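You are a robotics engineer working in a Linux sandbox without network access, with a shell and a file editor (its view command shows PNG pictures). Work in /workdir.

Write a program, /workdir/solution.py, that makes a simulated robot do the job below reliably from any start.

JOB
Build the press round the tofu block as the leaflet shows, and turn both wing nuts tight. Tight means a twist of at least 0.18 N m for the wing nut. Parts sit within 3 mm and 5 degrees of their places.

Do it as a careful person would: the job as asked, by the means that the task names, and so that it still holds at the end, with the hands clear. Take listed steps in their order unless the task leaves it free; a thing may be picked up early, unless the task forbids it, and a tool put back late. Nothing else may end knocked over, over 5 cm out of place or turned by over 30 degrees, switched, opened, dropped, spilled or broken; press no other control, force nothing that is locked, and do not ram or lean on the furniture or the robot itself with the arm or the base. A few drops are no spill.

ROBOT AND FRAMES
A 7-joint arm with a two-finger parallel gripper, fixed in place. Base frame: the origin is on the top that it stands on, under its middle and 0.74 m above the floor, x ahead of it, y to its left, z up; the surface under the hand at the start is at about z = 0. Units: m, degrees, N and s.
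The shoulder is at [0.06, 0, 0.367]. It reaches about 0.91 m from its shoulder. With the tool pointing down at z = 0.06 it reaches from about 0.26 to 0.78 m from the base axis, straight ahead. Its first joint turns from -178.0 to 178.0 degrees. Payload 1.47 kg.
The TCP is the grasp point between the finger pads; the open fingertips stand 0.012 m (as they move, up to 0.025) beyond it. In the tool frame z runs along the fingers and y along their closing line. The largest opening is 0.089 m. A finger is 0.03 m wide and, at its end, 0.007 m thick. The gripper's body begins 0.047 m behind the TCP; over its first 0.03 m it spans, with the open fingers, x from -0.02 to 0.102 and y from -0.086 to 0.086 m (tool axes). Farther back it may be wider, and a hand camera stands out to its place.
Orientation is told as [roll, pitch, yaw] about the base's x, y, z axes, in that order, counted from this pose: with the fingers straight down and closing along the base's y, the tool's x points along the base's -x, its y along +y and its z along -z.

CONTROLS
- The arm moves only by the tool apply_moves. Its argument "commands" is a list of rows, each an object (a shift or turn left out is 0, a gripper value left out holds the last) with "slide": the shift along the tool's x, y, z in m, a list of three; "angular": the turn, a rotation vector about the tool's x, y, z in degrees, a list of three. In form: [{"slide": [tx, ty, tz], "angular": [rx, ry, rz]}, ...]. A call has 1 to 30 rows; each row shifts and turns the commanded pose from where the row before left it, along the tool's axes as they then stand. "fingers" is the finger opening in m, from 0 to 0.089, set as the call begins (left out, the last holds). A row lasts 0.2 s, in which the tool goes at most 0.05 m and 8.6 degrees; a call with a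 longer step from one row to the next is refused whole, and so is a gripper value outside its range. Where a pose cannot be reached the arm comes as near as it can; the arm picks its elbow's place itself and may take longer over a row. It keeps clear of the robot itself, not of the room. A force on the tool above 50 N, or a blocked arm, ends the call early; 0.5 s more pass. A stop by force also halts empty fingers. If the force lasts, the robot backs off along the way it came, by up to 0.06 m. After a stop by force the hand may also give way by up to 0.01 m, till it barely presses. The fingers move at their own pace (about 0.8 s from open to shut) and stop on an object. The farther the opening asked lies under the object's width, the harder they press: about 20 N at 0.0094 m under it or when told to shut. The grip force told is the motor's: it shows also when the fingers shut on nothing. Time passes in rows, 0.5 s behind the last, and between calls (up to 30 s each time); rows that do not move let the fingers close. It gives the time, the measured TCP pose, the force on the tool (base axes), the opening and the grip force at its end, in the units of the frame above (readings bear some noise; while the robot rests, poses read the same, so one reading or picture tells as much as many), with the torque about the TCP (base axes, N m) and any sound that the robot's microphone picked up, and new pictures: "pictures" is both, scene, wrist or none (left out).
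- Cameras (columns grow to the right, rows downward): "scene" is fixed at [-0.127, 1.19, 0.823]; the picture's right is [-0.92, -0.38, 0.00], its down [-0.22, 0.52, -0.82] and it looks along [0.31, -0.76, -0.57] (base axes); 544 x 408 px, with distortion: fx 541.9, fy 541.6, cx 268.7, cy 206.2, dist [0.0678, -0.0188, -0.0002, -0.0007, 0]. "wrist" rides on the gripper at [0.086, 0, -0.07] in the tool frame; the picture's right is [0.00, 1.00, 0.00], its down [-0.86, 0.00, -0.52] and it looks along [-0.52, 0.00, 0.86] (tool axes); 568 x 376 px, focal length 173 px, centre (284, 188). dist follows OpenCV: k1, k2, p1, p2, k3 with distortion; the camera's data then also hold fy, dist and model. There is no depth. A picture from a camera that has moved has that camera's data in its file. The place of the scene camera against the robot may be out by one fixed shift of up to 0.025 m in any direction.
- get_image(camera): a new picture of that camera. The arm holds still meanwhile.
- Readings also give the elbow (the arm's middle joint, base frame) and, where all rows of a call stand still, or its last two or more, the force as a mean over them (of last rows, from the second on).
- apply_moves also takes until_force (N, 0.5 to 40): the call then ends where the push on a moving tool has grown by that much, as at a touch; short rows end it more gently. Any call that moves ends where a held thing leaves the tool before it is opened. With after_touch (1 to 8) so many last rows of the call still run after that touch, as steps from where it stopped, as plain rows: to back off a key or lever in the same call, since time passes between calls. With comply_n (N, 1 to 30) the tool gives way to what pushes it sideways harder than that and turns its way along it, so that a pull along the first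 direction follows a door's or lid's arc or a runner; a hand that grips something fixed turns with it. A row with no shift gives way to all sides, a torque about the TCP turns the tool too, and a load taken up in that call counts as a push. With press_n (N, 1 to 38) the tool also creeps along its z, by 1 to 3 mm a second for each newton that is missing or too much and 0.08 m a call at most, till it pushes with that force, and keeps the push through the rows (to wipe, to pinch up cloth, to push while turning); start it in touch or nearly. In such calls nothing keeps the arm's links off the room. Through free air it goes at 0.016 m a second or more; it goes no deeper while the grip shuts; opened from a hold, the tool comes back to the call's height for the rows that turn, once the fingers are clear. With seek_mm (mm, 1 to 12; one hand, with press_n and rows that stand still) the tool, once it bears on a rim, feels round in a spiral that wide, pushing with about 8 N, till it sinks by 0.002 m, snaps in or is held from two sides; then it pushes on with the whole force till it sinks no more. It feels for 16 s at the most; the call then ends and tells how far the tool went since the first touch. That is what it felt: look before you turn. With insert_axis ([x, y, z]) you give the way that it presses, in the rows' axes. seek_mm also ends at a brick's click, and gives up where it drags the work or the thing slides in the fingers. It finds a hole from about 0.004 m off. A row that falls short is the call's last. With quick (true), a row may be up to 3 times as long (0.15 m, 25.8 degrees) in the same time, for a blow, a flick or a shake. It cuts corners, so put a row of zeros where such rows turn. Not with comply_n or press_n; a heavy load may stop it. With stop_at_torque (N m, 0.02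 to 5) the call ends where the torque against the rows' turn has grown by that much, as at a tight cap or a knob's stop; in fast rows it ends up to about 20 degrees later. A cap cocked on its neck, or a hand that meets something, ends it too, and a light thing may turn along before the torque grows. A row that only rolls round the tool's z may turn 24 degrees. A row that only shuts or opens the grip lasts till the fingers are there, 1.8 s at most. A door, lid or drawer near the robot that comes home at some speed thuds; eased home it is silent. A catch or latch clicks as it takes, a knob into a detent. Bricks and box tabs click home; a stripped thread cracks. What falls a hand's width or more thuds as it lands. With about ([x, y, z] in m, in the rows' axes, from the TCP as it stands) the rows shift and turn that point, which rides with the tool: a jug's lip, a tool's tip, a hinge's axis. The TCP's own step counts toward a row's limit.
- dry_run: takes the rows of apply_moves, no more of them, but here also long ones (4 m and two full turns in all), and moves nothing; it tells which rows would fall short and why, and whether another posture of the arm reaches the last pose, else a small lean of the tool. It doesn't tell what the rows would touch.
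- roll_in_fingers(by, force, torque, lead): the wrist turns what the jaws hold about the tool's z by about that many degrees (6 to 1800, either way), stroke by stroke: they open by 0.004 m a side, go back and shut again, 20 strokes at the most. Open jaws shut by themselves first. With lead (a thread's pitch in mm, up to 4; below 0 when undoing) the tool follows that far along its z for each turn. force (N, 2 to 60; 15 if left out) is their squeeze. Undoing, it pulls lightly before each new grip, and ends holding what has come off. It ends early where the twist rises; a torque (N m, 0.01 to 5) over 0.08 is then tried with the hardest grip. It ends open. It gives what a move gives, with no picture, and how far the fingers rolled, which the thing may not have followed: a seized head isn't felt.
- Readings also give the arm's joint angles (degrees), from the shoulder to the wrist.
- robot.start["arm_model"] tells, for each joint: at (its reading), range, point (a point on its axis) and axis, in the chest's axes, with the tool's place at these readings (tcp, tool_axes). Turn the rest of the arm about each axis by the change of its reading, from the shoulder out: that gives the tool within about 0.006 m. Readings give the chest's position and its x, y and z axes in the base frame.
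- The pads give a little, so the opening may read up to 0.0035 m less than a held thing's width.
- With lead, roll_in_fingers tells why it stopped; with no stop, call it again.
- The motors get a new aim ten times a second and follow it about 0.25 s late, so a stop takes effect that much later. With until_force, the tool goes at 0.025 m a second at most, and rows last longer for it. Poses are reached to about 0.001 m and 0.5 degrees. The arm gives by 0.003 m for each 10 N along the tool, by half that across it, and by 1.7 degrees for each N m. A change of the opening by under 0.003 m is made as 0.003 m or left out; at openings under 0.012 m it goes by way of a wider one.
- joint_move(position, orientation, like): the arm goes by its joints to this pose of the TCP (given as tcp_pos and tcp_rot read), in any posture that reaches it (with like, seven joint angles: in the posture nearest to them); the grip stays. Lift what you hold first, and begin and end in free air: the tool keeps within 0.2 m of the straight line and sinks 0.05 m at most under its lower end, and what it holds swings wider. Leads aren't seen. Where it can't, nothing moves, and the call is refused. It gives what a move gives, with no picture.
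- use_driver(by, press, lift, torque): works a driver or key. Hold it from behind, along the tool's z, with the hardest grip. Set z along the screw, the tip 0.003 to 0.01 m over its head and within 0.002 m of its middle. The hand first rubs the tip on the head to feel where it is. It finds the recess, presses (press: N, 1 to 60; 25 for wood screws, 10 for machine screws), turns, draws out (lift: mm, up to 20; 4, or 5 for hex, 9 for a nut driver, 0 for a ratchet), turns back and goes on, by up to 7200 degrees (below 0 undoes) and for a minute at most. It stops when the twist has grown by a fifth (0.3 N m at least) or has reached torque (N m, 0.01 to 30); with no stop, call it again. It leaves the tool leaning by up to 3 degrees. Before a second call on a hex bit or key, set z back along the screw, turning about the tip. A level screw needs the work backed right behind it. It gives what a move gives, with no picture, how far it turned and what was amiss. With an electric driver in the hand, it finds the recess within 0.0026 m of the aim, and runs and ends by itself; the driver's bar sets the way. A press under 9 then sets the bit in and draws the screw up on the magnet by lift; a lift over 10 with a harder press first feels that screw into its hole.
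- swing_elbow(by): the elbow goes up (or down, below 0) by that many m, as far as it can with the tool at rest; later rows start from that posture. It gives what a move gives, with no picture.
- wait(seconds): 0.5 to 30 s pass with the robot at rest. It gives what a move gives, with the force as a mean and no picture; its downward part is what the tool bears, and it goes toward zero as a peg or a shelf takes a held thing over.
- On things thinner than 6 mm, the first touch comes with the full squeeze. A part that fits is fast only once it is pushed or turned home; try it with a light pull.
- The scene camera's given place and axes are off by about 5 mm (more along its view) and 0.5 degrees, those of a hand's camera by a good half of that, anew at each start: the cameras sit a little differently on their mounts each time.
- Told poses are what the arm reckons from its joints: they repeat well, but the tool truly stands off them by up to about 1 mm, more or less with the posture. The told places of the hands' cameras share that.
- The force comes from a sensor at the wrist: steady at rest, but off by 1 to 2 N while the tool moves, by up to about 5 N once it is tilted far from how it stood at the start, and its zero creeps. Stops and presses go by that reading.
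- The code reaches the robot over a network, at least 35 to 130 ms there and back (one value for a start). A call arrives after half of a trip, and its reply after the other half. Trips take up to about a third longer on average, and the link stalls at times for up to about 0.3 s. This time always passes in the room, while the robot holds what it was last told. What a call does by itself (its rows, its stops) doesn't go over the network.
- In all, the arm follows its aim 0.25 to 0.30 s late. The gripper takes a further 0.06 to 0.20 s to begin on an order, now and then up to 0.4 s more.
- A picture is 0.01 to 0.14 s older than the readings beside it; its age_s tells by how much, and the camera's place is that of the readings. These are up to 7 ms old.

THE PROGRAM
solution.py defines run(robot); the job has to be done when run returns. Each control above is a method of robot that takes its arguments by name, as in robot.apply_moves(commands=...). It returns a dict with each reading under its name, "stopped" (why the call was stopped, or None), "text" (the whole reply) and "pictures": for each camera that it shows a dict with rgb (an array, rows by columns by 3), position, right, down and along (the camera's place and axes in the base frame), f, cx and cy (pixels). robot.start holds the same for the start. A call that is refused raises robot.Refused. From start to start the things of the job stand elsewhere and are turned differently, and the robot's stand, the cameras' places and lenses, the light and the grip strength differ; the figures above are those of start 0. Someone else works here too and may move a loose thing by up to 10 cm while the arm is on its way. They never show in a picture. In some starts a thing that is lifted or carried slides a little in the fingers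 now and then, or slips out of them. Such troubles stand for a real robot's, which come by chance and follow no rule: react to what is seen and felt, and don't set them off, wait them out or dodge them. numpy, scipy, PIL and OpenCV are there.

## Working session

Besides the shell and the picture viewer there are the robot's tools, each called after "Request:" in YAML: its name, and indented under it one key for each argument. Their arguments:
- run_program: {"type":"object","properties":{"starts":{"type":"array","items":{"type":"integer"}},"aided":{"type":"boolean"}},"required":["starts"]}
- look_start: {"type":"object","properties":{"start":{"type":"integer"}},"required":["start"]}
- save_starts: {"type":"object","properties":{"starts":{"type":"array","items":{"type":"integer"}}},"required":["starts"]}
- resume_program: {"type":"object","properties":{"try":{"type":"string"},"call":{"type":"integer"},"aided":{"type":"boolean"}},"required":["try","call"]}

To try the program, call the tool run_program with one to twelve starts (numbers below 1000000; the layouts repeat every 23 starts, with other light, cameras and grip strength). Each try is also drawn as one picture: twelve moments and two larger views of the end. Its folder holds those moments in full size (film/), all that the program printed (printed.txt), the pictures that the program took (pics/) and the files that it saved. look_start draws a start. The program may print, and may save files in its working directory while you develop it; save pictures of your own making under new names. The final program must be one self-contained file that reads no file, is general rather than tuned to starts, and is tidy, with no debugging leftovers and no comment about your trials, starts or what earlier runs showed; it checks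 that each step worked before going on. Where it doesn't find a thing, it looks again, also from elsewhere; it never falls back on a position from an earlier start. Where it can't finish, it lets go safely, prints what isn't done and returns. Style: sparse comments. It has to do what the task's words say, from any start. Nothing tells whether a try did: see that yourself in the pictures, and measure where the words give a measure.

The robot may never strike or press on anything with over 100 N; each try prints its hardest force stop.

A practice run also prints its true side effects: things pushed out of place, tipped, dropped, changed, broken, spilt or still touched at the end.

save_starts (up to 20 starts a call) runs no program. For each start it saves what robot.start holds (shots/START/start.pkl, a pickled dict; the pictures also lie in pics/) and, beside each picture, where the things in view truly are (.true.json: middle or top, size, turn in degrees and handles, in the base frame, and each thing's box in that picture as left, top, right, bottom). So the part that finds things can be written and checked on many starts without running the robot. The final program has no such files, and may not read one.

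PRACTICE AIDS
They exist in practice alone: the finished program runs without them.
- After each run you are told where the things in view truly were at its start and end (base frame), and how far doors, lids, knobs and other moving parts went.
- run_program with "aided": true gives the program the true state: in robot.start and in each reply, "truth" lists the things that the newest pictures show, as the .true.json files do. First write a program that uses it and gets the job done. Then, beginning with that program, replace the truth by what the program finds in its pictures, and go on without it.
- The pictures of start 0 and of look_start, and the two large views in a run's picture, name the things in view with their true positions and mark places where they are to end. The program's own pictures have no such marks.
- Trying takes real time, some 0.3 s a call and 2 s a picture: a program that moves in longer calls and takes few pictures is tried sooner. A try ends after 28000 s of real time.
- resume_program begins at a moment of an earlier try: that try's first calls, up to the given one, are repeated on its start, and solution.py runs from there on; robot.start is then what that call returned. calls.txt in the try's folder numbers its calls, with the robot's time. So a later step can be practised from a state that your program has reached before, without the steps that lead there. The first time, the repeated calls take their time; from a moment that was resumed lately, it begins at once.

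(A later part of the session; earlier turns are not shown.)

```bash
cd /workdir; cat src/d_arm.py src/e_bench.py
```

```text
# ---------------------------------------------------------------- the arm

SHOULDER = np.array([0.06, 0.0, 0.367])
UPPER_ARM, FOREARM, WRIST = (0.293, 0.0525), (0.3425, 0.0775), (0.2468, 0.076)  # length and offset
TOOL_DOWN = np.diag([-1.0, 1.0, -1.0])
WIDE_OPEN = 0.089


class Failed(Exception):
    """A step didn't work."""


class Lost(Failed):
    """A part isn't where it was thought to be."""


def pointing_down(p, camera_side):
    """The tool at p, fingers down, with its camera toward the given heading."""
    return Pose(p, turn(Z, camera_side + 180) @ TOOL_DOWN)


def around_shoulder(azimuth, radius, z):
    return SHOULDER * [1, 1, 0] + turn(Z, azimuth) @ [radius, 0, z]


def reach_of(p):
    return np.linalg.norm((p - SHOULDER)[:2])


def dot(a, b):
    return (a * b).sum(-1, keepdims=True)


def tool_at(joints):
    links = [0 * X, 0 * X, 0 * X, (UPPER_ARM[1], 0, UPPER_ARM[0]), (-FOREARM[1], 0, FOREARM[0]), 0 * X,
             (-WRIST[1], 0, WRIST[0])]
    pose = Pose(SHOULDER)
    for link, axis, angle in zip(links, itertools.cycle((Z, Y)), joints):
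        pose = pose @ Pose(link, turn(axis, angle))
    return pose @ Pose(R=turn(Z, 180))


def postures(tool):
    """The elbow-up joint angles that reach a tool pose, and each one's loads: 0 at ease, 1 at a limit."""
    def angle(a, b, axis):
        return np.arctan2(dot(np.cross(a, b), axis), dot(a, b))

    def link_axis(link, length, offset):
        return unit(link * length + np.cross(elbow_axis, link) * offset)

    roll, branch = (column.reshape(-1, 1) for column in np.meshgrid(np.radians(np.arange(-168, 169, 2)), SIGNS))
    offset, hinge = tool.x * np.cos(roll) - tool.y * np.sin(roll), -tool.y * np.cos(roll) - tool.x * np.sin(roll)
    wrist = tool.p - SHOULDER - WRIST[0] * tool.z - WRIST[1] * offset
    upper, fore, span = np.hypot(*UPPER_ARM), np.hypot(*FOREARM), np.sqrt(dot(wrist, wrist))

    # The elbow lies on a circle round the line to the wrist, where the forearm is square to the wrist's hinge.
    line, along_line = wrist / span, (upper ** 2 - fore ** 2 + span ** 2) / (2 * span)
    radius, across = np.sqrt(np.abs(upper ** 2 - along_line ** 2)), unit(hinge - line * dot(hinge, line))
    slant = np.arctan2(radius, span - along_line) + np.arctan2(FOREARM[1], FOREARM[0])
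    aside = dot(hinge, line) / np.maximum(dot(hinge, across), 1e-9) / np.tan(slant)
    outward = across * aside + np.cross(line, across) * branch * np.sqrt(np.abs(1 - aside ** 2))
    elbow = line * along_line + outward * radius

    elbow_axis = unit(np.cross(elbow, wrist))
    upper_axis, fore_axis = link_axis(elbow, UPPER_ARM[0], -UPPER_ARM[1]), link_axis(wrist - elbow, *FOREARM)
    side = unit(np.cross(Z, upper_axis))
    side *= np.where(dot(side, elbow_axis) < 0, -1, 1)
    joints = np.degrees(np.hstack([angle(Y, side, Z), angle(Z, upper_axis, side), angle(side, elbow_axis, upper_axis),
                                   angle(upper_axis, fore_axis, elbow_axis) % (2 * np.pi),
                                   angle(elbow_axis, hinge, fore_axis), angle(fore_axis, tool.z, hinge), roll]))
    swung, flipped = np.abs(elbow_axis[:, 2:]), joints[:, 5:6] < 10
    loads = np.hstack([(joints - [0, 0, 0, 104.5, 0, 42, 0]) / [172, 112, 120, 64, 170, 125, 170],
                       0.95 * flipped, np.sqrt(swung / 0.7)])
    loads[:, 3:4] += 0.25 * swung * ~flipped  # The robot draws a swung elbow back up, which folds it further.
    elbow_up = dot(elbow_axis, np.cross(Z, wrist))[:, 0] > 0
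    usable = elbow_up & (np.abs(np.hstack([aside, along_line / upper, loads[:, :7]])) < 1).all(1)
    return joints[usable], np.abs(loads[usable])


def posture(tool):
    """The easiest joint angles for a tool pose, and their greatest load."""
    joints, loads = postures(tool)
    if not len(joints):
        return None, np.inf
    easiest = (loads ** 8).sum(1).argmin()
    return joints[easiest], loads[easiest].max()


def posture_for(path, now, inertia):
    """The joint angles from which the tool can best go along a path. inertia favours those near the present ones."""
    costs, after = np.zeros(1), None
    for tool in path[::-1]:
        joints, loads = postures(tool)
        if not len(joints):
            raise Failed("a pose is out of reach")
        onward = 0 if after is None else (costs + cdist(joints, after, "sqeuclidean") / 150).min(1)
        costs, after = onward + (loads ** 8).sum(1) + loads[:, 2] ** 2 + loads[:, -1] ** 4, joints
    change = inertia * (((after - now) / 180) ** 2).sum(1) + 0.5 * (after[:, 5] * now[5] < 0)
    return after[np.argmin(costs / len(path) + change)]


def joint_routes(start, goal):
    """Ways between two postures, as lists of postures: the straight one, then ones that draw the arm in."""
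    def drawn_in(share, shoulder):
        q = start + (goal - start) * share
        plumb = np.degrees(np.arctan(np.tan(np.radians(30 - shoulder)) * np.cos(np.radians(q[4]))))
        return np.array([q[0], shoulder, q[2], 150, q[4], plumb, q[6]])

    stations = [(0.5,), (0, 1), (0, 0.5, 1), (0, 0.25, 0.5, 0.75, 1)]
    return [[start, goal]] + [[start, *(drawn_in(share, shoulder) for share in shares), goal]
                              for shares in stations for shoulder in (-10, -22, -35)]


def between(a, b, share):
    return Pose(a.p + (b.p - a.p) * share, a.R @ cv2.Rodrigues(cv2.Rodrigues(a.R.T @ b.R)[0] * share)[0])


def steps(a, b, stride=0.045, twist=8.0):
    n = int(max(a.distance(b) / stride, a.angle(b) / twist)) + 1
    return [between(a, b, (i + 1) / n) for i in range(n)]


class Arm:
    """The robot's controls in the base frame. aim is the commanded pose, pose the measured one."""

    def __init__(self, robot):
        self.robot = robot
        self._read(robot.start)
        self.aim = self.pose

    def _read(self, reply):
        self.reply = reply
        turned = Rotation.from_euler("xyz", reply["tcp_rot"], degrees=True).as_matrix()
        self.pose = Pose(reply["tcp_pos"], turned @ TOOL_DOWN)
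        self.joints, self.opening = np.array(reply["joint angles"]), reply["gripper_width"]
        self.force, self.torque = np.array(reply["ft_force"]), np.array(reply["ft_torque"])
        self.squeeze, self.stopped = reply["gripper_force"], reply["stopped"]

    def _rows(self, path):
        """The rows for a path, rounded as the robot does it, and the pose at which they end."""
        rows, end = [], self.aim
        for pose in path:
            move = end.inv() @ pose
            slide, angular = move.p.round(4), Rotation.from_matrix(move.R).as_rotvec(degrees=True).round(1)
            rows.append({"slide": slide.tolist(), "angular": angular.tolist()})
            end = end @ Pose(slide, turn(angular, np.linalg.norm(angular)))
        return rows, end

    def follow(self, path, **options):
        """Runs through the poses, one row each. Tells whether the tool got to the last."""
        for part in (path[i:i + 30] for i in range(0, len(path), 30)):
            rows, end = self._rows(part)
            self._read(self.robot.apply_moves(commands=rows, **options))
            if self.stopped or self.pose.distance(end) > 5 * MM or self.pose.angle(end) > 3:
                passed = [self.pose]
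                if "row's line" in str(self.stopped):
                    passed = [p for a, b in zip([self.aim] + part, part) for p in steps(a, b, 0.2 * MM, 0.2)]
                self.aim = min(passed, key=lambda p: p.distance(self.pose) + MM * p.angle(self.pose))
                return False
            self.aim = end
        return True

    def line(self, goal, stride=0.045, **options):
        return self.follow(steps(self.aim, goal, stride), **options)

    def move(self, goal, stride=0.045, **options):
        if not self.line(goal, stride, **options):
            raise Failed(f"the hand didn't get there ({self.stopped or 'out of reach'})")

    def shift(self, by, stride=0.045, **options):
        return self.line(self.aim.shifted(by), stride, **options)

    def rest(self, rows=2, **options):
        self.follow([self.aim] * rows, **options)

    def press_down(self, force, **options):
        self.rest(press_n=force, insert_axis=(-self.aim.R[2]).tolist(), **options)
        self.aim = self.pose

    def grip(self, opening):
        self.rest(1, fingers=float(np.clip(opening, 0, WIDE_OPEN)))

    def swing_to(self, joints, splits=3):
        """Goes straight to a posture by the joints, in shorter legs where the robot refuses a long one.

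        Tells whether the robot found a way."""
        goal = tool_at(joints)
        angles = Rotation.from_matrix(goal.R @ TOOL_DOWN).as_euler("xyz", degrees=True)
        try:
            self._read(self.robot.joint_move(position=goal.p.tolist(), orientation=angles.tolist(),
                                             like=joints.tolist()))
        except self.robot.Refused:
            return splits > 0 and all(self.swing_to(q, splits - 1) for q in ((self.joints + joints) / 2, joints))
        self.aim = goal
        if self.stopped or self.pose.distance(goal) > 5 * MM:
            self.aim = self.pose
            raise Failed(f"the arm stopped on its way ({self.stopped})")
        return True


# ---------------------------------------------------------------- what lies where

SURE = 0.3


class Thing:
    def __init__(self, kind, pose):
        self.kind, self.pose = kind, pose

    def __iter__(self):
        return iter((self.kind, self.pose))

    top = property(lambda self: self.pose(self.kind.corners)[:, 2].max())


class Bench:
    def __init__(self, base):
        self.base = Thing(BASE, base)
        self.boards, self.fixtures, self.loose, self.seated = [], [Thing(ROBOT_STAND, Pose())], [], []

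    def things(self, but=None):
        return [t for t in [self.base] + self.fixtures + self.loose + self.seated if t is not but]

    def floor(self, points, margin=0.0):
        """The height of the table, board or base plate under the points. margin widens the latter two."""
        level = np.zeros(np.shape(points)[:-1])
        for kind, pose in self.boards + [self.base]:
            size = kind.pieces[0].max(0)
            within = np.all(np.abs(pose.inv()(points))[..., :2] < size[:2] + margin, axis=-1)
            level = np.where(within, size[2], level)
        return level

    def move_base(self, pose):
        for thing in self.seated:
            thing.pose = pose @ self.base.pose.inv() @ thing.pose
        self.base.pose = pose

    def find_surroundings(self, views):
        def best(kind, found):
            return max((fit(kind, pose, views_of(pose.p, views, 4, 0.15), slack=FLAT, reaches=(12, 9, 6, 4, 3, 2))
                        for _, pose in itertools.islice(apart(found, 0.03, 5), 25)),
                       key=lambda result: result[1], default=(None, 0))

        middle = self.base.pose.p
        for kind in RACK, BOARD:
            pose, score = best(kind, sightings(kind, kind.rests, views, middle, 0.5))
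            self.boards += [Thing(kind, pose)] * int(score > SURE)
        facing = [(middle + turn(Z, yaw) @ (0.3 * Y), [(turn(Z, yaw), 1)]) for yaw in range(0, 360, 6)]
        pose, score = best(LEAFLET, [s for spot, rests in facing
                                     for s in sightings(LEAFLET, rests, views_of(spot, views, 4, 0.15), spot, 0.1)])
        self.fixtures += [Thing(LEAFLET, pose)] * int(score > SURE)

    def read_rack(self, rack, views):
        """Finds which way round the rack lies, and the sides that stand in its holders."""
        ways = []
        for pose in (rack @ Pose(R=turn(Z, yaw)) for yaw in range(0, 360, 90)):
            holders = Thing(HOLDERS, pose)
            sides = [Thing(kind, kind.resting(pose @ seat(*at), at[2] * MM)) for kind, at in RACK_SLOTS]
            fits = [self.settle(*side, views_of(side.pose.p, views), [holders] + [s for s in sides if s is not side])
                    for side in sides]
            seen = [Thing(side.kind, place) for side, (score, place) in zip(sides, fits) if score > SURE]
            ways.append((sum(score for score, _ in fits), holders, seen))
        _, holders, seen = max(ways, key=lambda way: way[0])
        self.fixtures.append(holders)
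        self.loose += seen

    def settle(self, kind, pose, views, others):
        """Fits a loose thing to the pictures, lying flat or propped up. Returns how sure that is, and the pose."""
        def nearest_other(pose):
            return min(other.distance((place.inv() @ pose)(kind.surface[::5])).min() for other, place in others)

        def height(pose):
            points = pose(kind.surface)
            return (points[:, 2] - self.floor(points, -3 * MM)).min()

        if not views:
            return 0.0, pose
        levels = sorted(set(self.floor(pose(kind.corners * 1.15))) | {float(self.floor(pose.p))},
                        key=lambda level: level != self.floor(pose.p))
        slack = TIPPED if kind is NUT and pose.tilt > 45 else FLAT
        pose = right_way_up(kind, pose)
        flat = kind.levelled(pose)
        found, score = best_fit(kind, [kind.resting(flat, level) for level in levels], views, others, slack)
        if len(levels) > 1 or nearest_other(pose) < 0.01 or pose.angle(flat) > 20:
            propped, better = best_fit(kind, [pose, found], views, others, PROPPED, (6, 6, 4, 3, 2, 2))
            for _ in range(2):
                if height(propped) < -MM or nearest_other(propped) > 6 * MM:
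                    lowered = views[-1].cast(propped.p[None], propped.p[2] - height(propped))[0]
                    propped, better = fit(kind, Pose(lowered, propped.R), views, others, TIPPED, (3, 2, 2))
            if better > score + 0.05 and -3 * MM < min(height(propped), max(nearest_other(propped), 0)) < 6 * MM:
                found, score, slack = propped, better, TIPPED
        for axis in (found.x, unit(np.cross(Z, found.x))) if kind.radius > 0.05 else ():
            starts = [found.shifted(step * MM * axis) for step in (0, -7, 7)]
            found, score = best_fit(kind, starts, views, others, slack, (4, 3, 2, 2))
        contrast = colour_contrast(kind, found, views, lookalikes(kind, others))
        return score * np.sqrt(np.clip(contrast / 0.45, 0, 1)), right_way_up(kind, found)

    def candidates(self, kind, rests, views, spots, radius, but=None, tries=8):
        """Scored poses for things of a kind near the spots, best first."""
        others = self.things(but)

        def vacant(pose):
            return all(other.distance(place.inv()(pose.p[None]))[0] > 2 * MM for other, place in others)

        found = [sighting for spot in spots for sighting in
                 sightings(kind, rests, views_of(spot, views), spot, radius, lookalikes(kind, others))]
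        likely = itertools.islice((pose for _, pose in apart(found, kind.radius / 2, 25) if vacant(pose)), tries)
        fitted = [self.settle(kind, pose, views_of(pose.p, views), others) for pose in likely]
        return list(apart([item for item in fitted if item[0] > SURE and vacant(item[1])], 0.8 * kind.radius))

    def free_seats(self, kind):
        taken = [self.base.pose.inv() @ thing.pose for thing in self.seated if thing.kind is kind]
        return [seat for seat in SEATS[kind] if all(seat.distance(other) > 0.02 for other in taken)]

    def missing(self, kind):
        return len(SEATS[kind]) - sum(thing.kind is kind for thing in self.loose + self.seated)

    def on_floor(self, points):
        return np.column_stack([points[:, :2], self.floor(points)])

    def search(self, views, spots, sure):
        for kind in filter(self.missing, SEATS):
            found = self.candidates(kind, kind.rests, views, self.on_floor(spots), 0.06, tries=14 * self.missing(kind))
            self.loose += [Thing(kind, pose) for score, pose in found[:self.missing(kind)] if score > sure]

    def rummage(self, kind, views, spot, radius, but=None):
        """Scored poses for things of a kind that may lie any way up near a spot, or on top of the press."""
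        spots = self.on_floor(level_grid(spot, 0, radius * 0.6, int(radius > 0.06)).reshape(-1, 3))
        found = self.candidates(kind, kind.rests, views, spots, min(radius, 0.06), but, 14)
        levels = [0.005]
        if self.base.pose.distance(Pose(spot * [1, 1, 0])) < radius + 0.12:
            levels += [BASE_TOP * MM, *{round(thing.top / 0.02) * 0.02 for thing in self.seated}]
        for level in levels:
            found += self.candidates(kind, TUMBLES, views, [np.append(spot[:2], level)], radius, but, 14)
        return list(apart(found, 0.8 * kind.radius))

    def take_stock(self, views):
        """Looks for the parts that aren't accounted for: on the boards first, then farther round them."""
        grid = level_grid(self.base.pose.p, 0, 0.12, 7).reshape(-1, 3)
        distance = np.min([np.linalg.norm(grid - pose.p, axis=1) for _, pose in self.boards + [self.base]], axis=0)
        self.search(views, grid[distance < 0.22], 0.5)
        self.search(views, grid[distance < 0.4], 0.4)
```

```bash
cd /workdir; cat src/f_plan.py src/g_eyes.py
```

```text
# ---------------------------------------------------------------- choosing grasps

CRUISE = 0.21
LEVEL = 30  # the tilt up to which a part counts as upright
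RIGHTS_ITSELF = {NUT: 32, COLLAR: 40, TOFU: 48, BAR: 52, LID: 56}  # the tilt from which a part falls upright
STOP, SHOVE, SHAKY = 12, 1.5, 5  # the costs of putting a part down anew, of pushing it aside and of a doubtful grip
WRIST_SKIN = unit(np.vstack([box(1, 1, 1), np.eye(3), -np.eye(3)])) * 0.065


def overhead(tool, z=CRUISE):
    """The pose at the travelling height from which the tool comes down to a pose."""
    return Pose(around_shoulder(heading(tool.p - SHOULDER), min(reach_of(tool.p), 0.66), max(z, tool.p[2])), tool.R)


class Room:
    """The things on the bench as upright blocks, to keep the hand clear of them."""

    def __init__(self, bench, but=None):
        self.bench, self.blocks = bench, []
        self.slopes = [thing for thing in bench.fixtures if thing.kind is LEAFLET]
        for kind, pose in bench.things(but):
            for piece in [] if kind is LEAFLET else [kind.corners] if kind is NUT else kind.pieces:
                middle, size, yaw = cv2.minAreaRect(np.float32(pose(piece)[:, :2]))
                top = Pose([*middle, pose(piece)[:, 2].max()], turn(Z, yaw))
                self.blocks.append((top.inv(), np.array([*size, 0]) / 2))

    def gap(self, points, enough=0.015):
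        """The least distance of the points from any thing, up to enough."""
        middle, extent = (points.min(0) + points.max(0)) / 2, np.linalg.norm(np.ptp(points[:, :2], axis=0)) / 2
        for frame, half in self.blocks:
            if np.linalg.norm(frame(middle)[:2]) < extent + half.sum() + enough:
                local = frame(points[points[:, 2] < enough - frame.p[2]])
                local[:, :2] = np.abs(local[:, :2])
                enough = np.linalg.norm(np.maximum(local - half, 0), axis=1).min(initial=enough)
        return min([enough] + [kind.distance(pose.inv()(points)).min() - 5 * MM for kind, pose in self.slopes])

    def cost(self, tool, *openings):
        """How awkward a pose of the hand is; infinite where it can't be taken."""
        joints, strain = posture(tool)
        if strain >= 1 or reach_of(tool.p - 0.33 * tool.z) > max(0.52, reach_of(tool.p) + 0.13):
            return np.inf
        wrist = WRIST_SKIN - WRIST[0] * Z - WRIST[1] * turn(Z, -joints[6])[:, 0]
        points = tool(np.vstack([finger_skin(round(opening / MM)) for opening in openings] + [HOUSING, wrist]))
        low = points[points[:, 2] < 0.012]
        gap = self.gap(points)
        if gap < 1.5 * MM or np.any(low[:, 2] < self.bench.floor(low, MM) - 0.5 * MM):
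            return np.inf
        return 2 * strain ** 6 + (4 * MM / gap) ** 1.5


class Grasp:
    """A pose of the tool on a part, in the part's frame. A direct one is fit for bringing the part to its seat."""

    def __init__(self, tool, width, play, cost, direct):
        self.tool, self.width, self.opening = tool, width * MM, (width + play) * MM
        self.cost, self.direct = cost, direct


class Shove(Grasp):
    """The pose from which the shut fingers push a part along a stroke, which is given in the base frame."""

    def __init__(self, tool, stroke):
        super().__init__(tool, 0, 0, SHOVE, False)
        self.stroke = stroke


def pinch(point, camera_side, width, depth, pitch=0, lean=0):
    """The tool with its fingertips depth mm beyond a point, at an opening of width mm."""
    R = pointing_down(point, camera_side).R @ turn(X, lean) @ turn(Y, pitch)
    return Pose(point - R[:, 2] * (fingertip(width * MM) - depth * MM), R)


@functools.cache
def upright_grasps(kind):
    def family(width, play, depths, pitches=(0,), shifts=(0,), sides=(0, 180), extra=0.0):
        for side, depth, pitch, shift in itertools.product(sides, depths, pitches, shifts):
            cost = extra + min((pitch / 25) ** 2, abs(pitch) / 20) + abs(shift) / 25 + (depths[0] - depth) / 8
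            point = kind.high * Z + turn(Z, side) @ X * shift * MM
            direct = kind is not NUT or pitch == shift == 0
            yield Grasp(pinch(point, side, width, depth, pitch), width, play, cost, direct)

    if kind is TOFU:
        by_the_ends = [family(87.5, 1.5, (28 - abs(pitch) / 10,), (pitch,), (-pitch / 6,), (90, 270), 2)
                       for pitch in range(-50, 51, 5)]
        return [*family(55, 12, (28,), (0, -10, 10, -20, 20, 30), (0, -10, 10)), *itertools.chain(*by_the_ends)]
    if kind is LONG_SIDE:
        return [*family(10, 12, (14,), (0, -12, 12), (0, -15, 15))]
    if kind is SHORT_SIDE:
        return [*family(10, 10, (10,), (-20, 20, -26, 26), (0, -4, 4, -8, 8))]
    if kind is LID:
        return [*family(26, 14, (18, 13), (0, -15, 15, -30, 30)),
                *family(56, 14, (18, 13), (0, -15, 15, -30, 30), sides=(90, 270), extra=0.5)]
    if kind is BAR:
        return [*family(30, 14, (13, 10), (0, -10, 10), (0, -15, 15, -30, 30))]
    if kind is COLLAR:
        return [*family(24, 12, (10,), shifts=(0, -7, 7), sides=range(0, 360, 15)),
                *family(24, 12, (8,), (-10, 10), sides=range(0, 360, 15), extra=0.5)]
    return [*family(42, 12, (18, 13, 9), (0, -15, 15), (0, -8, 8), sides=(90, 270))]


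def closing_lines(kind, pose):
    """The lines along which the fingers could close on a part, each with whether it runs diagonally."""
    if kind in (NUT, COLLAR):
        start = heading(pose.z if LEVEL < pose.tilt < 180 - LEVEL else pose.x)
        return [(yaw % 180 > 0, turn(Z, start + yaw) @ Y) for yaw in range(0, 360, 15)]
    return [(False, sign * axis) for axis in pose.R.T for sign in SIGNS if abs(axis[2]) < 0.75]


def rate_pinch(points, flat_faces):
    """How two pads meet a part whose surface points are given in mm from the middle of the fingertips.

    Returns a cost for meeting it askew, at a slope or barely, the middle of the grip and its width."""
    def between_pads(margin):
        return points[(np.abs(points[:, 0]) < 15 + margin) & (points[:, 2] < max(margin, -1))]

    within = between_pads(-2)
    if len(within) < 10 or np.ptp(within[:, 1]) > 78 or points[np.abs(points[:, 0]) < 35, 2].min() < -62:
        return np.inf, 0, 0
    near, far = (within[y > y.max() - 0.7][:, ::2] for y in (within[:, 1], -within[:, 1]))
    width = np.ptp(within[:, 1])
    skew = np.degrees(np.arctan2(np.linalg.norm(near.mean(0) - far.mean(0)), width))
    slope = np.ptp(between_pads(2)[:, 1]) - width
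    barely = 8 / min(len(near), len(far)) if flat_faces else np.abs([near[:, 0].mean(), far[:, 0].mean()]).max() / 12
    return (skew / 15) ** 2 + (slope / 1.5) ** 2 + barely ** 4, within[:, 1].max() - width / 2, width


def lying_grasps(kind, pose, floor):
    """Grasps on a part however it lies."""
    surface, small = pose(kind.surface), kind in (NUT, COLLAR)
    shifts = np.arange(-20, 21, 4) * MM if small else np.linspace(-0.6, 0.6, 9) * kind.radius
    pitches = (0, -15, 15) if small else range(-60, 61, 15)
    for (diagonal, line), shift in itertools.product(closing_lines(kind, pose), shifts):
        up = unit(Z - line * line[2])
        frame = Pose(pose.p, np.stack([np.cross(line, up), line, up], 1)) @ Pose(shift * X)
        column = frame.inv()(surface)
        column = column[np.abs(column[:, 0]) < 15 * MM]
        if not len(column) or np.ptp(column[:, 1]) > 0.095:
            continue
        low, high = column.min(0), column.max(0)
        level = max(low[2] - 6 * MM, high[2] - {COLLAR: 18, TOFU: 28, BAR: 22}.get(kind, 45) * MM)
        for pitch in pitches:
            tips = frame @ pointing_down(Z * (level + 15 * MM * np.sin(np.radians(abs(pitch)))), 0)
            tips = tips @ Pose(R=turn(Y, pitch))
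            corners = tips(box(15, (low[1] / MM - 12, low[1] / MM, high[1] / MM, high[1] / MM + 12), (0,)))
            tips = tips.shifted(up * max(0, (floor(corners, 2 * MM) - corners[:, 2]).max()) / up[2])
            cost, middle, width = rate_pinch(tips.inv()(surface) / MM, not small)
            if cost < 8:
                tool = pose.inv() @ tips @ Pose([0, middle * MM, -fingertip(width * MM)])
                shaky = diagonal or (small and width * MM < 1.8 * kind.high[0])
                cost += SHAKY * shaky + abs(shift) / 0.05 + (pitch / (8 if small else 60)) ** 2
                yield Grasp(tool, width, 10, cost, False)


def ways_down(kind, grasp):
    """How a part held so can be put down to advantage: what that costs, which of its directions is up when it is
    let go, and which is up once it has come to rest."""
    halfway = {LONG_SIDE: (X, -X), SHORT_SIDE: (X, -X), NUT: (Y, -Y)}.get(kind, ())
    stances = [(0, Z)] + [(0, -Z)] * (kind in REVERSIBLE) + [(STOP, up) for up in halfway]
    hand = grasp.tool(np.vstack([finger_skin(round(grasp.width / MM)), HOUSING]))
    for cost, up in stances:
        slant, most = angle_between(up, -grasp.tool.z), 0 if cost else RIGHTS_ITSELF.get(kind, 0)
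        tipped = [(tilt, turn(np.cross(grasp.tool.z, up), tilt) @ up)
                  for tilt in range(0, most + 1, 4) if 0 <= slant - tilt < 75]
        clear = [(cost + tilt / 10 + ((slant - tilt) / 60) ** 4, tip, up) for tilt, tip in tipped
                 if (hand @ tip).min() > (kind.corners @ tip).min() - 2 * MM]
        yield from sorted(clear, key=first)[:5]


class Planner:
    """Finds how to take a part so that it gets to one of its seats, if need be by way of a stop on the bench.

    It shuns the poses of the tool that have led to mishaps."""

    def __init__(self, bench, thing, mishaps=()):
        self.bench, self.thing, self.kind, self.room = bench, thing, thing.kind, Room(bench, thing)
        self.mishaps, self.best_seat = mishaps, functools.cache(self._best_seat)

    def distrust(self, tool):
        return 4 * sum(bad.angle(tool) < 8 and bad.distance(tool) < 0.01 for bad in self.mishaps)

    def hand_cost(self, tool, *openings):
        return self.room.cost(tool, *openings) + self.distrust(tool)

    def _best_seat(self, grasp):
        """The cost and the pose of the easiest free seat for a part held so."""
        turns = range(0, 360, 15 if self.kind in (COLLAR, NUT) else 180)
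        stroke = [Pose(R=turn(Z, yaw)) @ grasp.tool for yaw in ((0, -90, -180) if self.kind is NUT else (0,))]
        poses = [seat @ Pose(R=turn(Z, yaw)) for seat in self.bench.free_seats(self.kind) for yaw in turns]
        costs = [max(self.hand_cost(self.bench.base.pose @ pose @ tool, grasp.opening) for tool in stroke)
                 for pose in poses]
        return min(costs), poses[np.argmin(costs)]

    def spots(self):
        """Level, empty places on and between the boards, nearby and at an easy reach."""
        corners = np.vstack([pose(kind.corners) for kind, pose in self.bench.boards + [self.bench.base]])
        area = cv2.convexHull(np.float32(corners[:, :2]))
        scored = []
        for spot in level_grid(self.bench.base.pose.p, 0, 0.025, 24).reshape(-1, 3):
            levels = self.bench.floor(spot + circle(0, 45, 0, 12))
            if cv2.pointPolygonTest(area, spot[:2], False) > 0 and levels.min() == levels.max() < 0.02:
                gap, way = self.room.gap(spot[None], 0.15), np.linalg.norm((spot - self.thing.pose.p)[:2])
                score = gap - abs(reach_of(spot) - 0.4) / 2 - way / 6
                scored += [(score, Pose(spot + levels[0] * Z))] * int(gap > 0.035)
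        return [pose.p for _, pose in itertools.islice(apart(scored, 0.06), 4 if self.kind.radius < 0.03 else 8)]

    def fits_there(self, pose):
        points = pose(self.kind.surface[::3])
        return np.ptp(self.bench.floor(points)) == 0 and self.room.gap(points) > 0.012

    def best_grasp(self, pose, bias=lambda tool: 0, best=np.inf):
        """The cost and the grasp that is best for the part at a pose."""
        def onward(grasp):
            seated = self.best_seat(grasp)[0] if grasp.direct else np.inf
            if seated < STOP:
                return seated
            return min(seated, STOP + min(map(first, ways_down(self.kind, grasp)), default=3 * STOP))

        chosen, upright = None, upright_grasps(self.kind) if pose.tilt < 2 * LEVEL else []
        for least, choice in (0, upright), (STOP, lying_grasps(self.kind, pose, self.bench.floor)):
            if least >= best:
                break
            for cost, grasp in sorted(((grasp.cost + bias(pose @ grasp.tool), grasp) for grasp in choice), key=first):
                if cost + least >= best:
                    break
                cost += 0 if grasp.direct else onward(grasp)
                if cost < best:
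                    cost += self.hand_cost(pose @ grasp.tool, grasp.width, grasp.opening)
                if cost < best and grasp.direct:
                    cost += onward(grasp)
                if cost < best:
                    best, chosen = cost, grasp
        return best, chosen

    def shoves(self, pose):
        """The ways to push the part along: how awkward each is, the push, and where it leaves the part."""
        kind, floor, surface = self.kind, self.bench.floor, pose(self.kind.surface)
        for yaw, length in itertools.product(range(0, 360, 15), (0.025, 0.04, 0.06)):
            lane = Pose(pose.p * [1, 1, 0], turn(Z, yaw))
            track = np.vstack([surface[::3] + lane.x * length * share for share in (0.4, 0.7, 1)])
            if self.room.gap(track) < MM or np.any(track[:, 2] < floor(track) - 4 * MM):
                continue
            end = kind.levelled(pose.shifted(lane.x * length))
            end = kind.resting(end, floor(end.p))
            around = np.vstack([end(kind.corners) + offset for offset in circle(0, 25, 0, 8)])
            cramped = 8 * np.mean(floor(around) > floor(end.p)) - 50 * self.room.gap(around, 0.04) + 10 * length
            ahead = lane.inv()(surface)
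            ahead = ahead[np.abs(ahead[:, 1]) < 17 * MM]
            for side, lift in itertools.product((-90, 0, 90), (1.5 * MM, 14 * MM)):
                fingers = pinch(0 * Z, side, 0, 0)(finger_skin(0))
                back = ahead[:, 0].min() - fingers[fingers[:, 2] < ahead[:, 2].max(), 0].max() - 4 * MM
                sole = fingers[fingers[:, 2] < MM] + back * X
                level = max(floor(lane(sole + share * length * X), 2 * MM).max() for share in (0, 1.5)) + lift
                met = ahead[ahead[:, 2] > level + 3 * MM, 0]
                if len(met):
                    tool = lane @ pinch(np.array([back, 0, level]), side, 0, 0)
                    stroke = lane.x * (met.min() - sole[:, 0].max() + length)
                    cost = cramped + (side == 0) + 50 * lift + self.distrust(tool)
                    yield cost, Shove(pose.inv() @ tool, stroke), end

    def first_move(self, pose, bias=lambda tool: 0):
        """The cost and the best grasp, or a push where that leads to a surer one."""
        best, chosen = self.best_grasp(pose, bias)
        if chosen and chosen.cost + self.distrust(pose @ chosen.tool) < SHAKY and best < 2 * STOP:
            return best, chosen
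        rated = []
        for cost, shove, end in sorted(self.shoves(pose), key=lambda item: item[0] + bias(pose @ item[1].tool)):
            tool = pose @ shove.tool
            effort = max(self.hand_cost(tool.shifted(share * shove.stroke), 0) for share in (0, 0.5, 1))
            rated += [(SHOVE + effort / 2 + bias(tool), shove, end)] * int(effort < np.inf)
            if len(rated) == 6:
                break
        for cost, shove, end in rated:
            onward, grasp = self.best_grasp(end, best=best - cost - 0.5)
            if grasp:
                best, chosen = cost + onward, shove
        return best, chosen

    def stop(self, grasp, pose):
        """How to put down a part that is held at a pose, and how it will then rest."""
        ways, as_it_is = list(ways_down(self.kind, grasp)), (0, pose.R[2], pose.R[2])
        for choice in [way for way in ways if way[0] < STOP], [way for way in ways if way[0] >= STOP], [as_it_is]:
            options = []
            for spot, yaw, (cost, *ups) in itertools.product(self.spots, range(0, 360, 15), choice):
                put = turn(Z, yaw) @ swing(ups[0], Z)
                put, rest = (self.kind.resting(Pose(spot, R), spot[2]) for R in (put, swing(put @ ups[1], Z) @ put))
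                if self.fits_there(rest):
                    cost += self.hand_cost(put.shifted(2 * MM * Z) @ grasp.tool, grasp.opening)
                    cost += 2 * put.distance(pose) + put.angle(pose) / 180
                    options.append((cost, put, right_way_up(self.kind, rest)))
            best, chosen = np.inf, None
            for cost, put, rest in sorted(options, key=first)[:20]:
                cost += self.room.cost(overhead(put @ grasp.tool), grasp.opening)
                onward, next_grasp = self.best_grasp(rest, best=best - cost) if cost < best else (0, None)
                if next_grasp:
                    best, chosen = cost + onward, (put, rest)
            if chosen:
                return chosen
        raise Failed(f"there is no place to put the {self.kind.name} down")


# ---------------------------------------------------------------- getting about and looking

LOW, HIGH = 0.1, 0.185  # travelling heights: over the loose parts, and over the studs too


class Scout:
    """Moves the hand through free air, and keeps the model of the bench up to date from its camera."""

    def __init__(self, robot):
        self.robot, self.arm, self.mount, self.bench = robot, Arm(robot), Pose(), None

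    def room(self):
        return Room(self.bench or Bench(Pose(-X)))

    def look(self):
        picture = self.robot.get_image(camera="wrist")["pictures"]["wrist"]
        u, _, v = np.linalg.svd(np.stack([picture[axis] for axis in ("right", "down", "along")], 1))
        return View(picture, Pose(picture["position"], u @ v) @ self.mount, self.arm.pose, self.arm.opening)

    def outline(self):
        """Points all over the hand, in the tool's frame."""
        return np.vstack([finger_skin(round(self.arm.opening / MM)), HOUSING])[::3]

    def aloft(self, tool, level=HIGH):
        return overhead(tool, level - (self.outline() @ tool.R[2]).min())

    def rise(self, level=HIGH):
        arm = self.arm
        for sidestep in 0, 0, 4 * MM:
            top = self.aloft(arm.aim, level)
            if arm.aim.p[2] > top.p[2] - 5 * MM:
                return
            start = arm.aim.shifted(sidestep * unit((top.p - SHOULDER) * [1, 1, 0]))
            clear = start.at_height(max(start.p[2], top.p[2] - (level - LOW)))
            if arm.follow(steps(start, clear, 0.02) + steps(clear, self.aloft(start, level), 0.02)):
                return
        raise Failed(f"the hand can't be lifted ({arm.stopped})")

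    def risk(self, route):
        """How near a way by the joints takes the hand to things, or how far astray; 0 where it is safe."""
        room, outline = self.room(), self.outline()
        tools = [tool_at(q) for a, b in zip(route, route[1:]) for q in np.linspace(a, b, int(np.abs(b - a).max() / 2) + 6)]
        ends = tools[0], tools[-1]
        tight = max(0.015 - room.gap(tool(outline)) for tool in tools[1:-1]) - max(0.015 - room.gap(tool(outline)) for tool in ends)
        wide = max(min(tool.p[2] - 0.33, reach_of(tool.p) - 0.5) for tool in tools)
        low = min(tool.p[2] for tool in ends) - 0.015 - min(tool.p[2] for tool in tools)
        tipped = max(tool.z[2] for tool in tools) - max(tool.z[2] for tool in ends) - 0.4
        return 10 * max(tight, 0) + max(wide, 0) + max(low, 0) + max(tipped, 0)

    def travel(self, goal, *then, inertia=0.3, level=HIGH):
        """Goes to a pose over the top of everything, in a posture that also suits the poses that come next."""
        arm, above = self.arm, self.aloft(goal, level)
        self.rise(level)
        stations = [above, goal, *then]
        path = [above] + [tool for a, b in zip(stations, stations[1:]) for tool in steps(a, b, 0.06, 50)]
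        joints = posture_for(path, arm.joints, inertia)
        safe = not self.risk([arm.joints, joints])
        if level < HIGH and not (safe and self.room().gap(above(self.outline())) > 8 * MM):
            return self.travel(goal, *then, inertia=inertia)
        arrived = safe and arm.swing_to(joints)
        for rank in range(3):
            arrived = arrived or all(map(arm.swing_to, sorted(joint_routes(arm.joints, joints), key=self.risk)[rank][1:]))
        if not arrived:
            raise Failed("the arm finds no way there")
        if goal.distance(above) > MM:
            arm.move(goal, 0.025)

    def look_at(self, spot, side, height=0.25):
        """A view from above a spot, with the camera turned by about side degrees from outward."""
        room, azimuth = self.room(), np.clip(heading(spot - SHOULDER), -125, 90)
        options = []
        for radius, yaw in itertools.product(np.arange(0.22, 0.67, 0.04), side + np.arange(-60, 61, 30)):
            camera = around_shoulder(azimuth, radius, height)
            tool = pointing_down(camera - turn(Z, azimuth + yaw) @ X * 0.05, azimuth + yaw)
            options.append((room.cost(tool, WIDE_OPEN) + abs(radius - reach_of(spot)) * 20 + abs(yaw - side) / 90, tool))
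        self.travel(min(options, key=first)[1])
        return self.look()

    def sweep(self, side):
        """Views of the whole table, from an arc round the robot."""
        self.rise()
        self.arm.grip(WIDE_OPEN)
        azimuths, views = range(90, -121, -35), []
        for azimuth in azimuths if heading(self.arm.aim.p - SHOULDER) > -15 else azimuths[::-1]:
            self.travel(pointing_down(around_shoulder(azimuth, 0.36, 0.32), azimuth + side) @ Pose(R=turn(Y, 12)))
            views.append(self.look())
        return views

    def study_base(self, guess):
        """Looks at the base from several sides, which also tells how the camera sits on its mount."""
        azimuth, views = heading(guess.p - SHOULDER), []
        across = azimuth + (heading(guess.y) - azimuth + 90) % 180 - 90
        for side in sorted([azimuth - 100, azimuth + 100], key=lambda s: -abs(s - across)) + [across]:
            self.travel(pointing_down(guess.p + 0.19 * Z, side))
            views.append(self.look())
        base, _, score = calibrate(guess, views)
        if score > 0.4:
            self.arm.move(self.arm.aim.at_height(0.19).shifted(base.p - guess.p), fingers=0.04)
            self.arm.move(self.arm.aim.at_height(0.11), 0.02)
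            base, self.mount, _ = calibrate(base, views + [self.look()])
            self.bench = Bench(base)

    def survey(self):
        views = []
        for side in 70, -70:
            views += self.sweep(side)
            for _, guess in itertools.islice(apart([s for view in views for s in base_sightings(view)], 0.05), 2):
                self.study_base(guess)
                if self.bench:
                    for view in views:
                        view.camera = view.camera @ self.mount
                    return self.survey_boards(views)
        raise Failed("the base of the press wasn't found")

    def survey_boards(self, views):
        self.bench.find_surroundings(views)
        self.rise()
        self.arm.grip(WIDE_OPEN)
        for kind, pose in self.bench.boards:
            aside = 0.07 * unit(np.cross(Z, pose.p - SHOULDER))
            views += [self.look_at(pose.p + sign * aside, sign * 70) for sign in SIGNS]
            if kind is RACK:
                self.bench.read_rack(pose, views)
        self.bench.take_stock(views)

    def locate_base(self, view, hidden_by=()):
        bench, others = self.bench, [*self.bench.seated, *hidden_by]
        pose, score = fit(BASE, bench.base.pose.at_height(0), [view], others, FLAT, (4, 3, 2, 2))
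        if score < SURE:
            views = [self.look_at(bench.base.pose.p, side, 0.28) for side in (-80, 80)]
            guesses = [apart([s for view in views for s in base_sightings(view)], 0.01, 5),
                       apart(sightings(BASE, BASE.rests, views, bench.base.pose.p, 0.12), 0.01, 5)]
            pose, score = max((fit(BASE, guess, views, (), FLAT, (12, 9, 6, 4, 3, 2, 2))
                               for some in guesses for _, guess in itertools.islice(some, 15)), key=lambda r: r[1])
            if score < SURE:
                raise Failed("the base isn't where it was")
        bench.move_base(pose)
        return score

    def recognise(self, thing, views):
        """Brings a loose part's pose up to date."""
        kind, bench, others = thing.kind, self.bench, self.bench.things(thing)
        found = [bench.settle(kind, thing.pose, views, others)]
        if kind is NUT:
            found += bench.candidates(kind, kind.rests, views, bench.on_floor(thing.pose.p[None]), 0.02, thing)
        if max(found, key=first)[0] < 0.5:
            found += bench.rummage(kind, views, thing.pose.p, 0.02, thing)
        score, pose = max(found, key=first)
        if score < SURE or fit(kind, pose, views[-1:], others, reaches=(2, 2))[1] < 0.8 * SURE:
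            raise Lost(f"the {kind.name} isn't where it was")
        thing.pose = nearest_twin(kind, pose, thing.pose)
        return score

    def look_round(self, spot):
        """Checks the loose parts near a spot, and looks there for those that are missing."""
        bench, views = self.bench, [self.look_at(spot, side) for side in (-80, 80)]
        for thing in [thing for thing in bench.loose if np.linalg.norm((thing.pose.p - spot)[:2]) < 0.15]:
            score, pose = bench.settle(*thing, views, bench.things(thing))
            if score > 0.4:
                thing.pose = pose
            else:
                bench.loose.remove(thing)
        for kind in filter(bench.missing, SEATS):
            found = bench.rummage(kind, views, spot, 0.16)[:bench.missing(kind)]
            bench.loose += [Thing(kind, pose) for score, pose in found if score > 0.4]

    def find(self, kind):
        """The loose parts of a kind. Those that are missing are searched for all over the table."""
        bench = self.bench
        for _, place in [bench.base] + bench.boards:
            if bench.missing(kind):
                self.look_round(place.p)
        for side in -70, 70, 0:
            if bench.missing(kind):
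                bench.take_stock(self.sweep(side) + [self.look_at(pose.p, side) for _, pose in bench.boards])
            if any(thing.kind is kind for thing in bench.loose):
                return [thing for thing in bench.loose if thing.kind is kind]
        raise Failed(f"the {kind.name} wasn't found")
```

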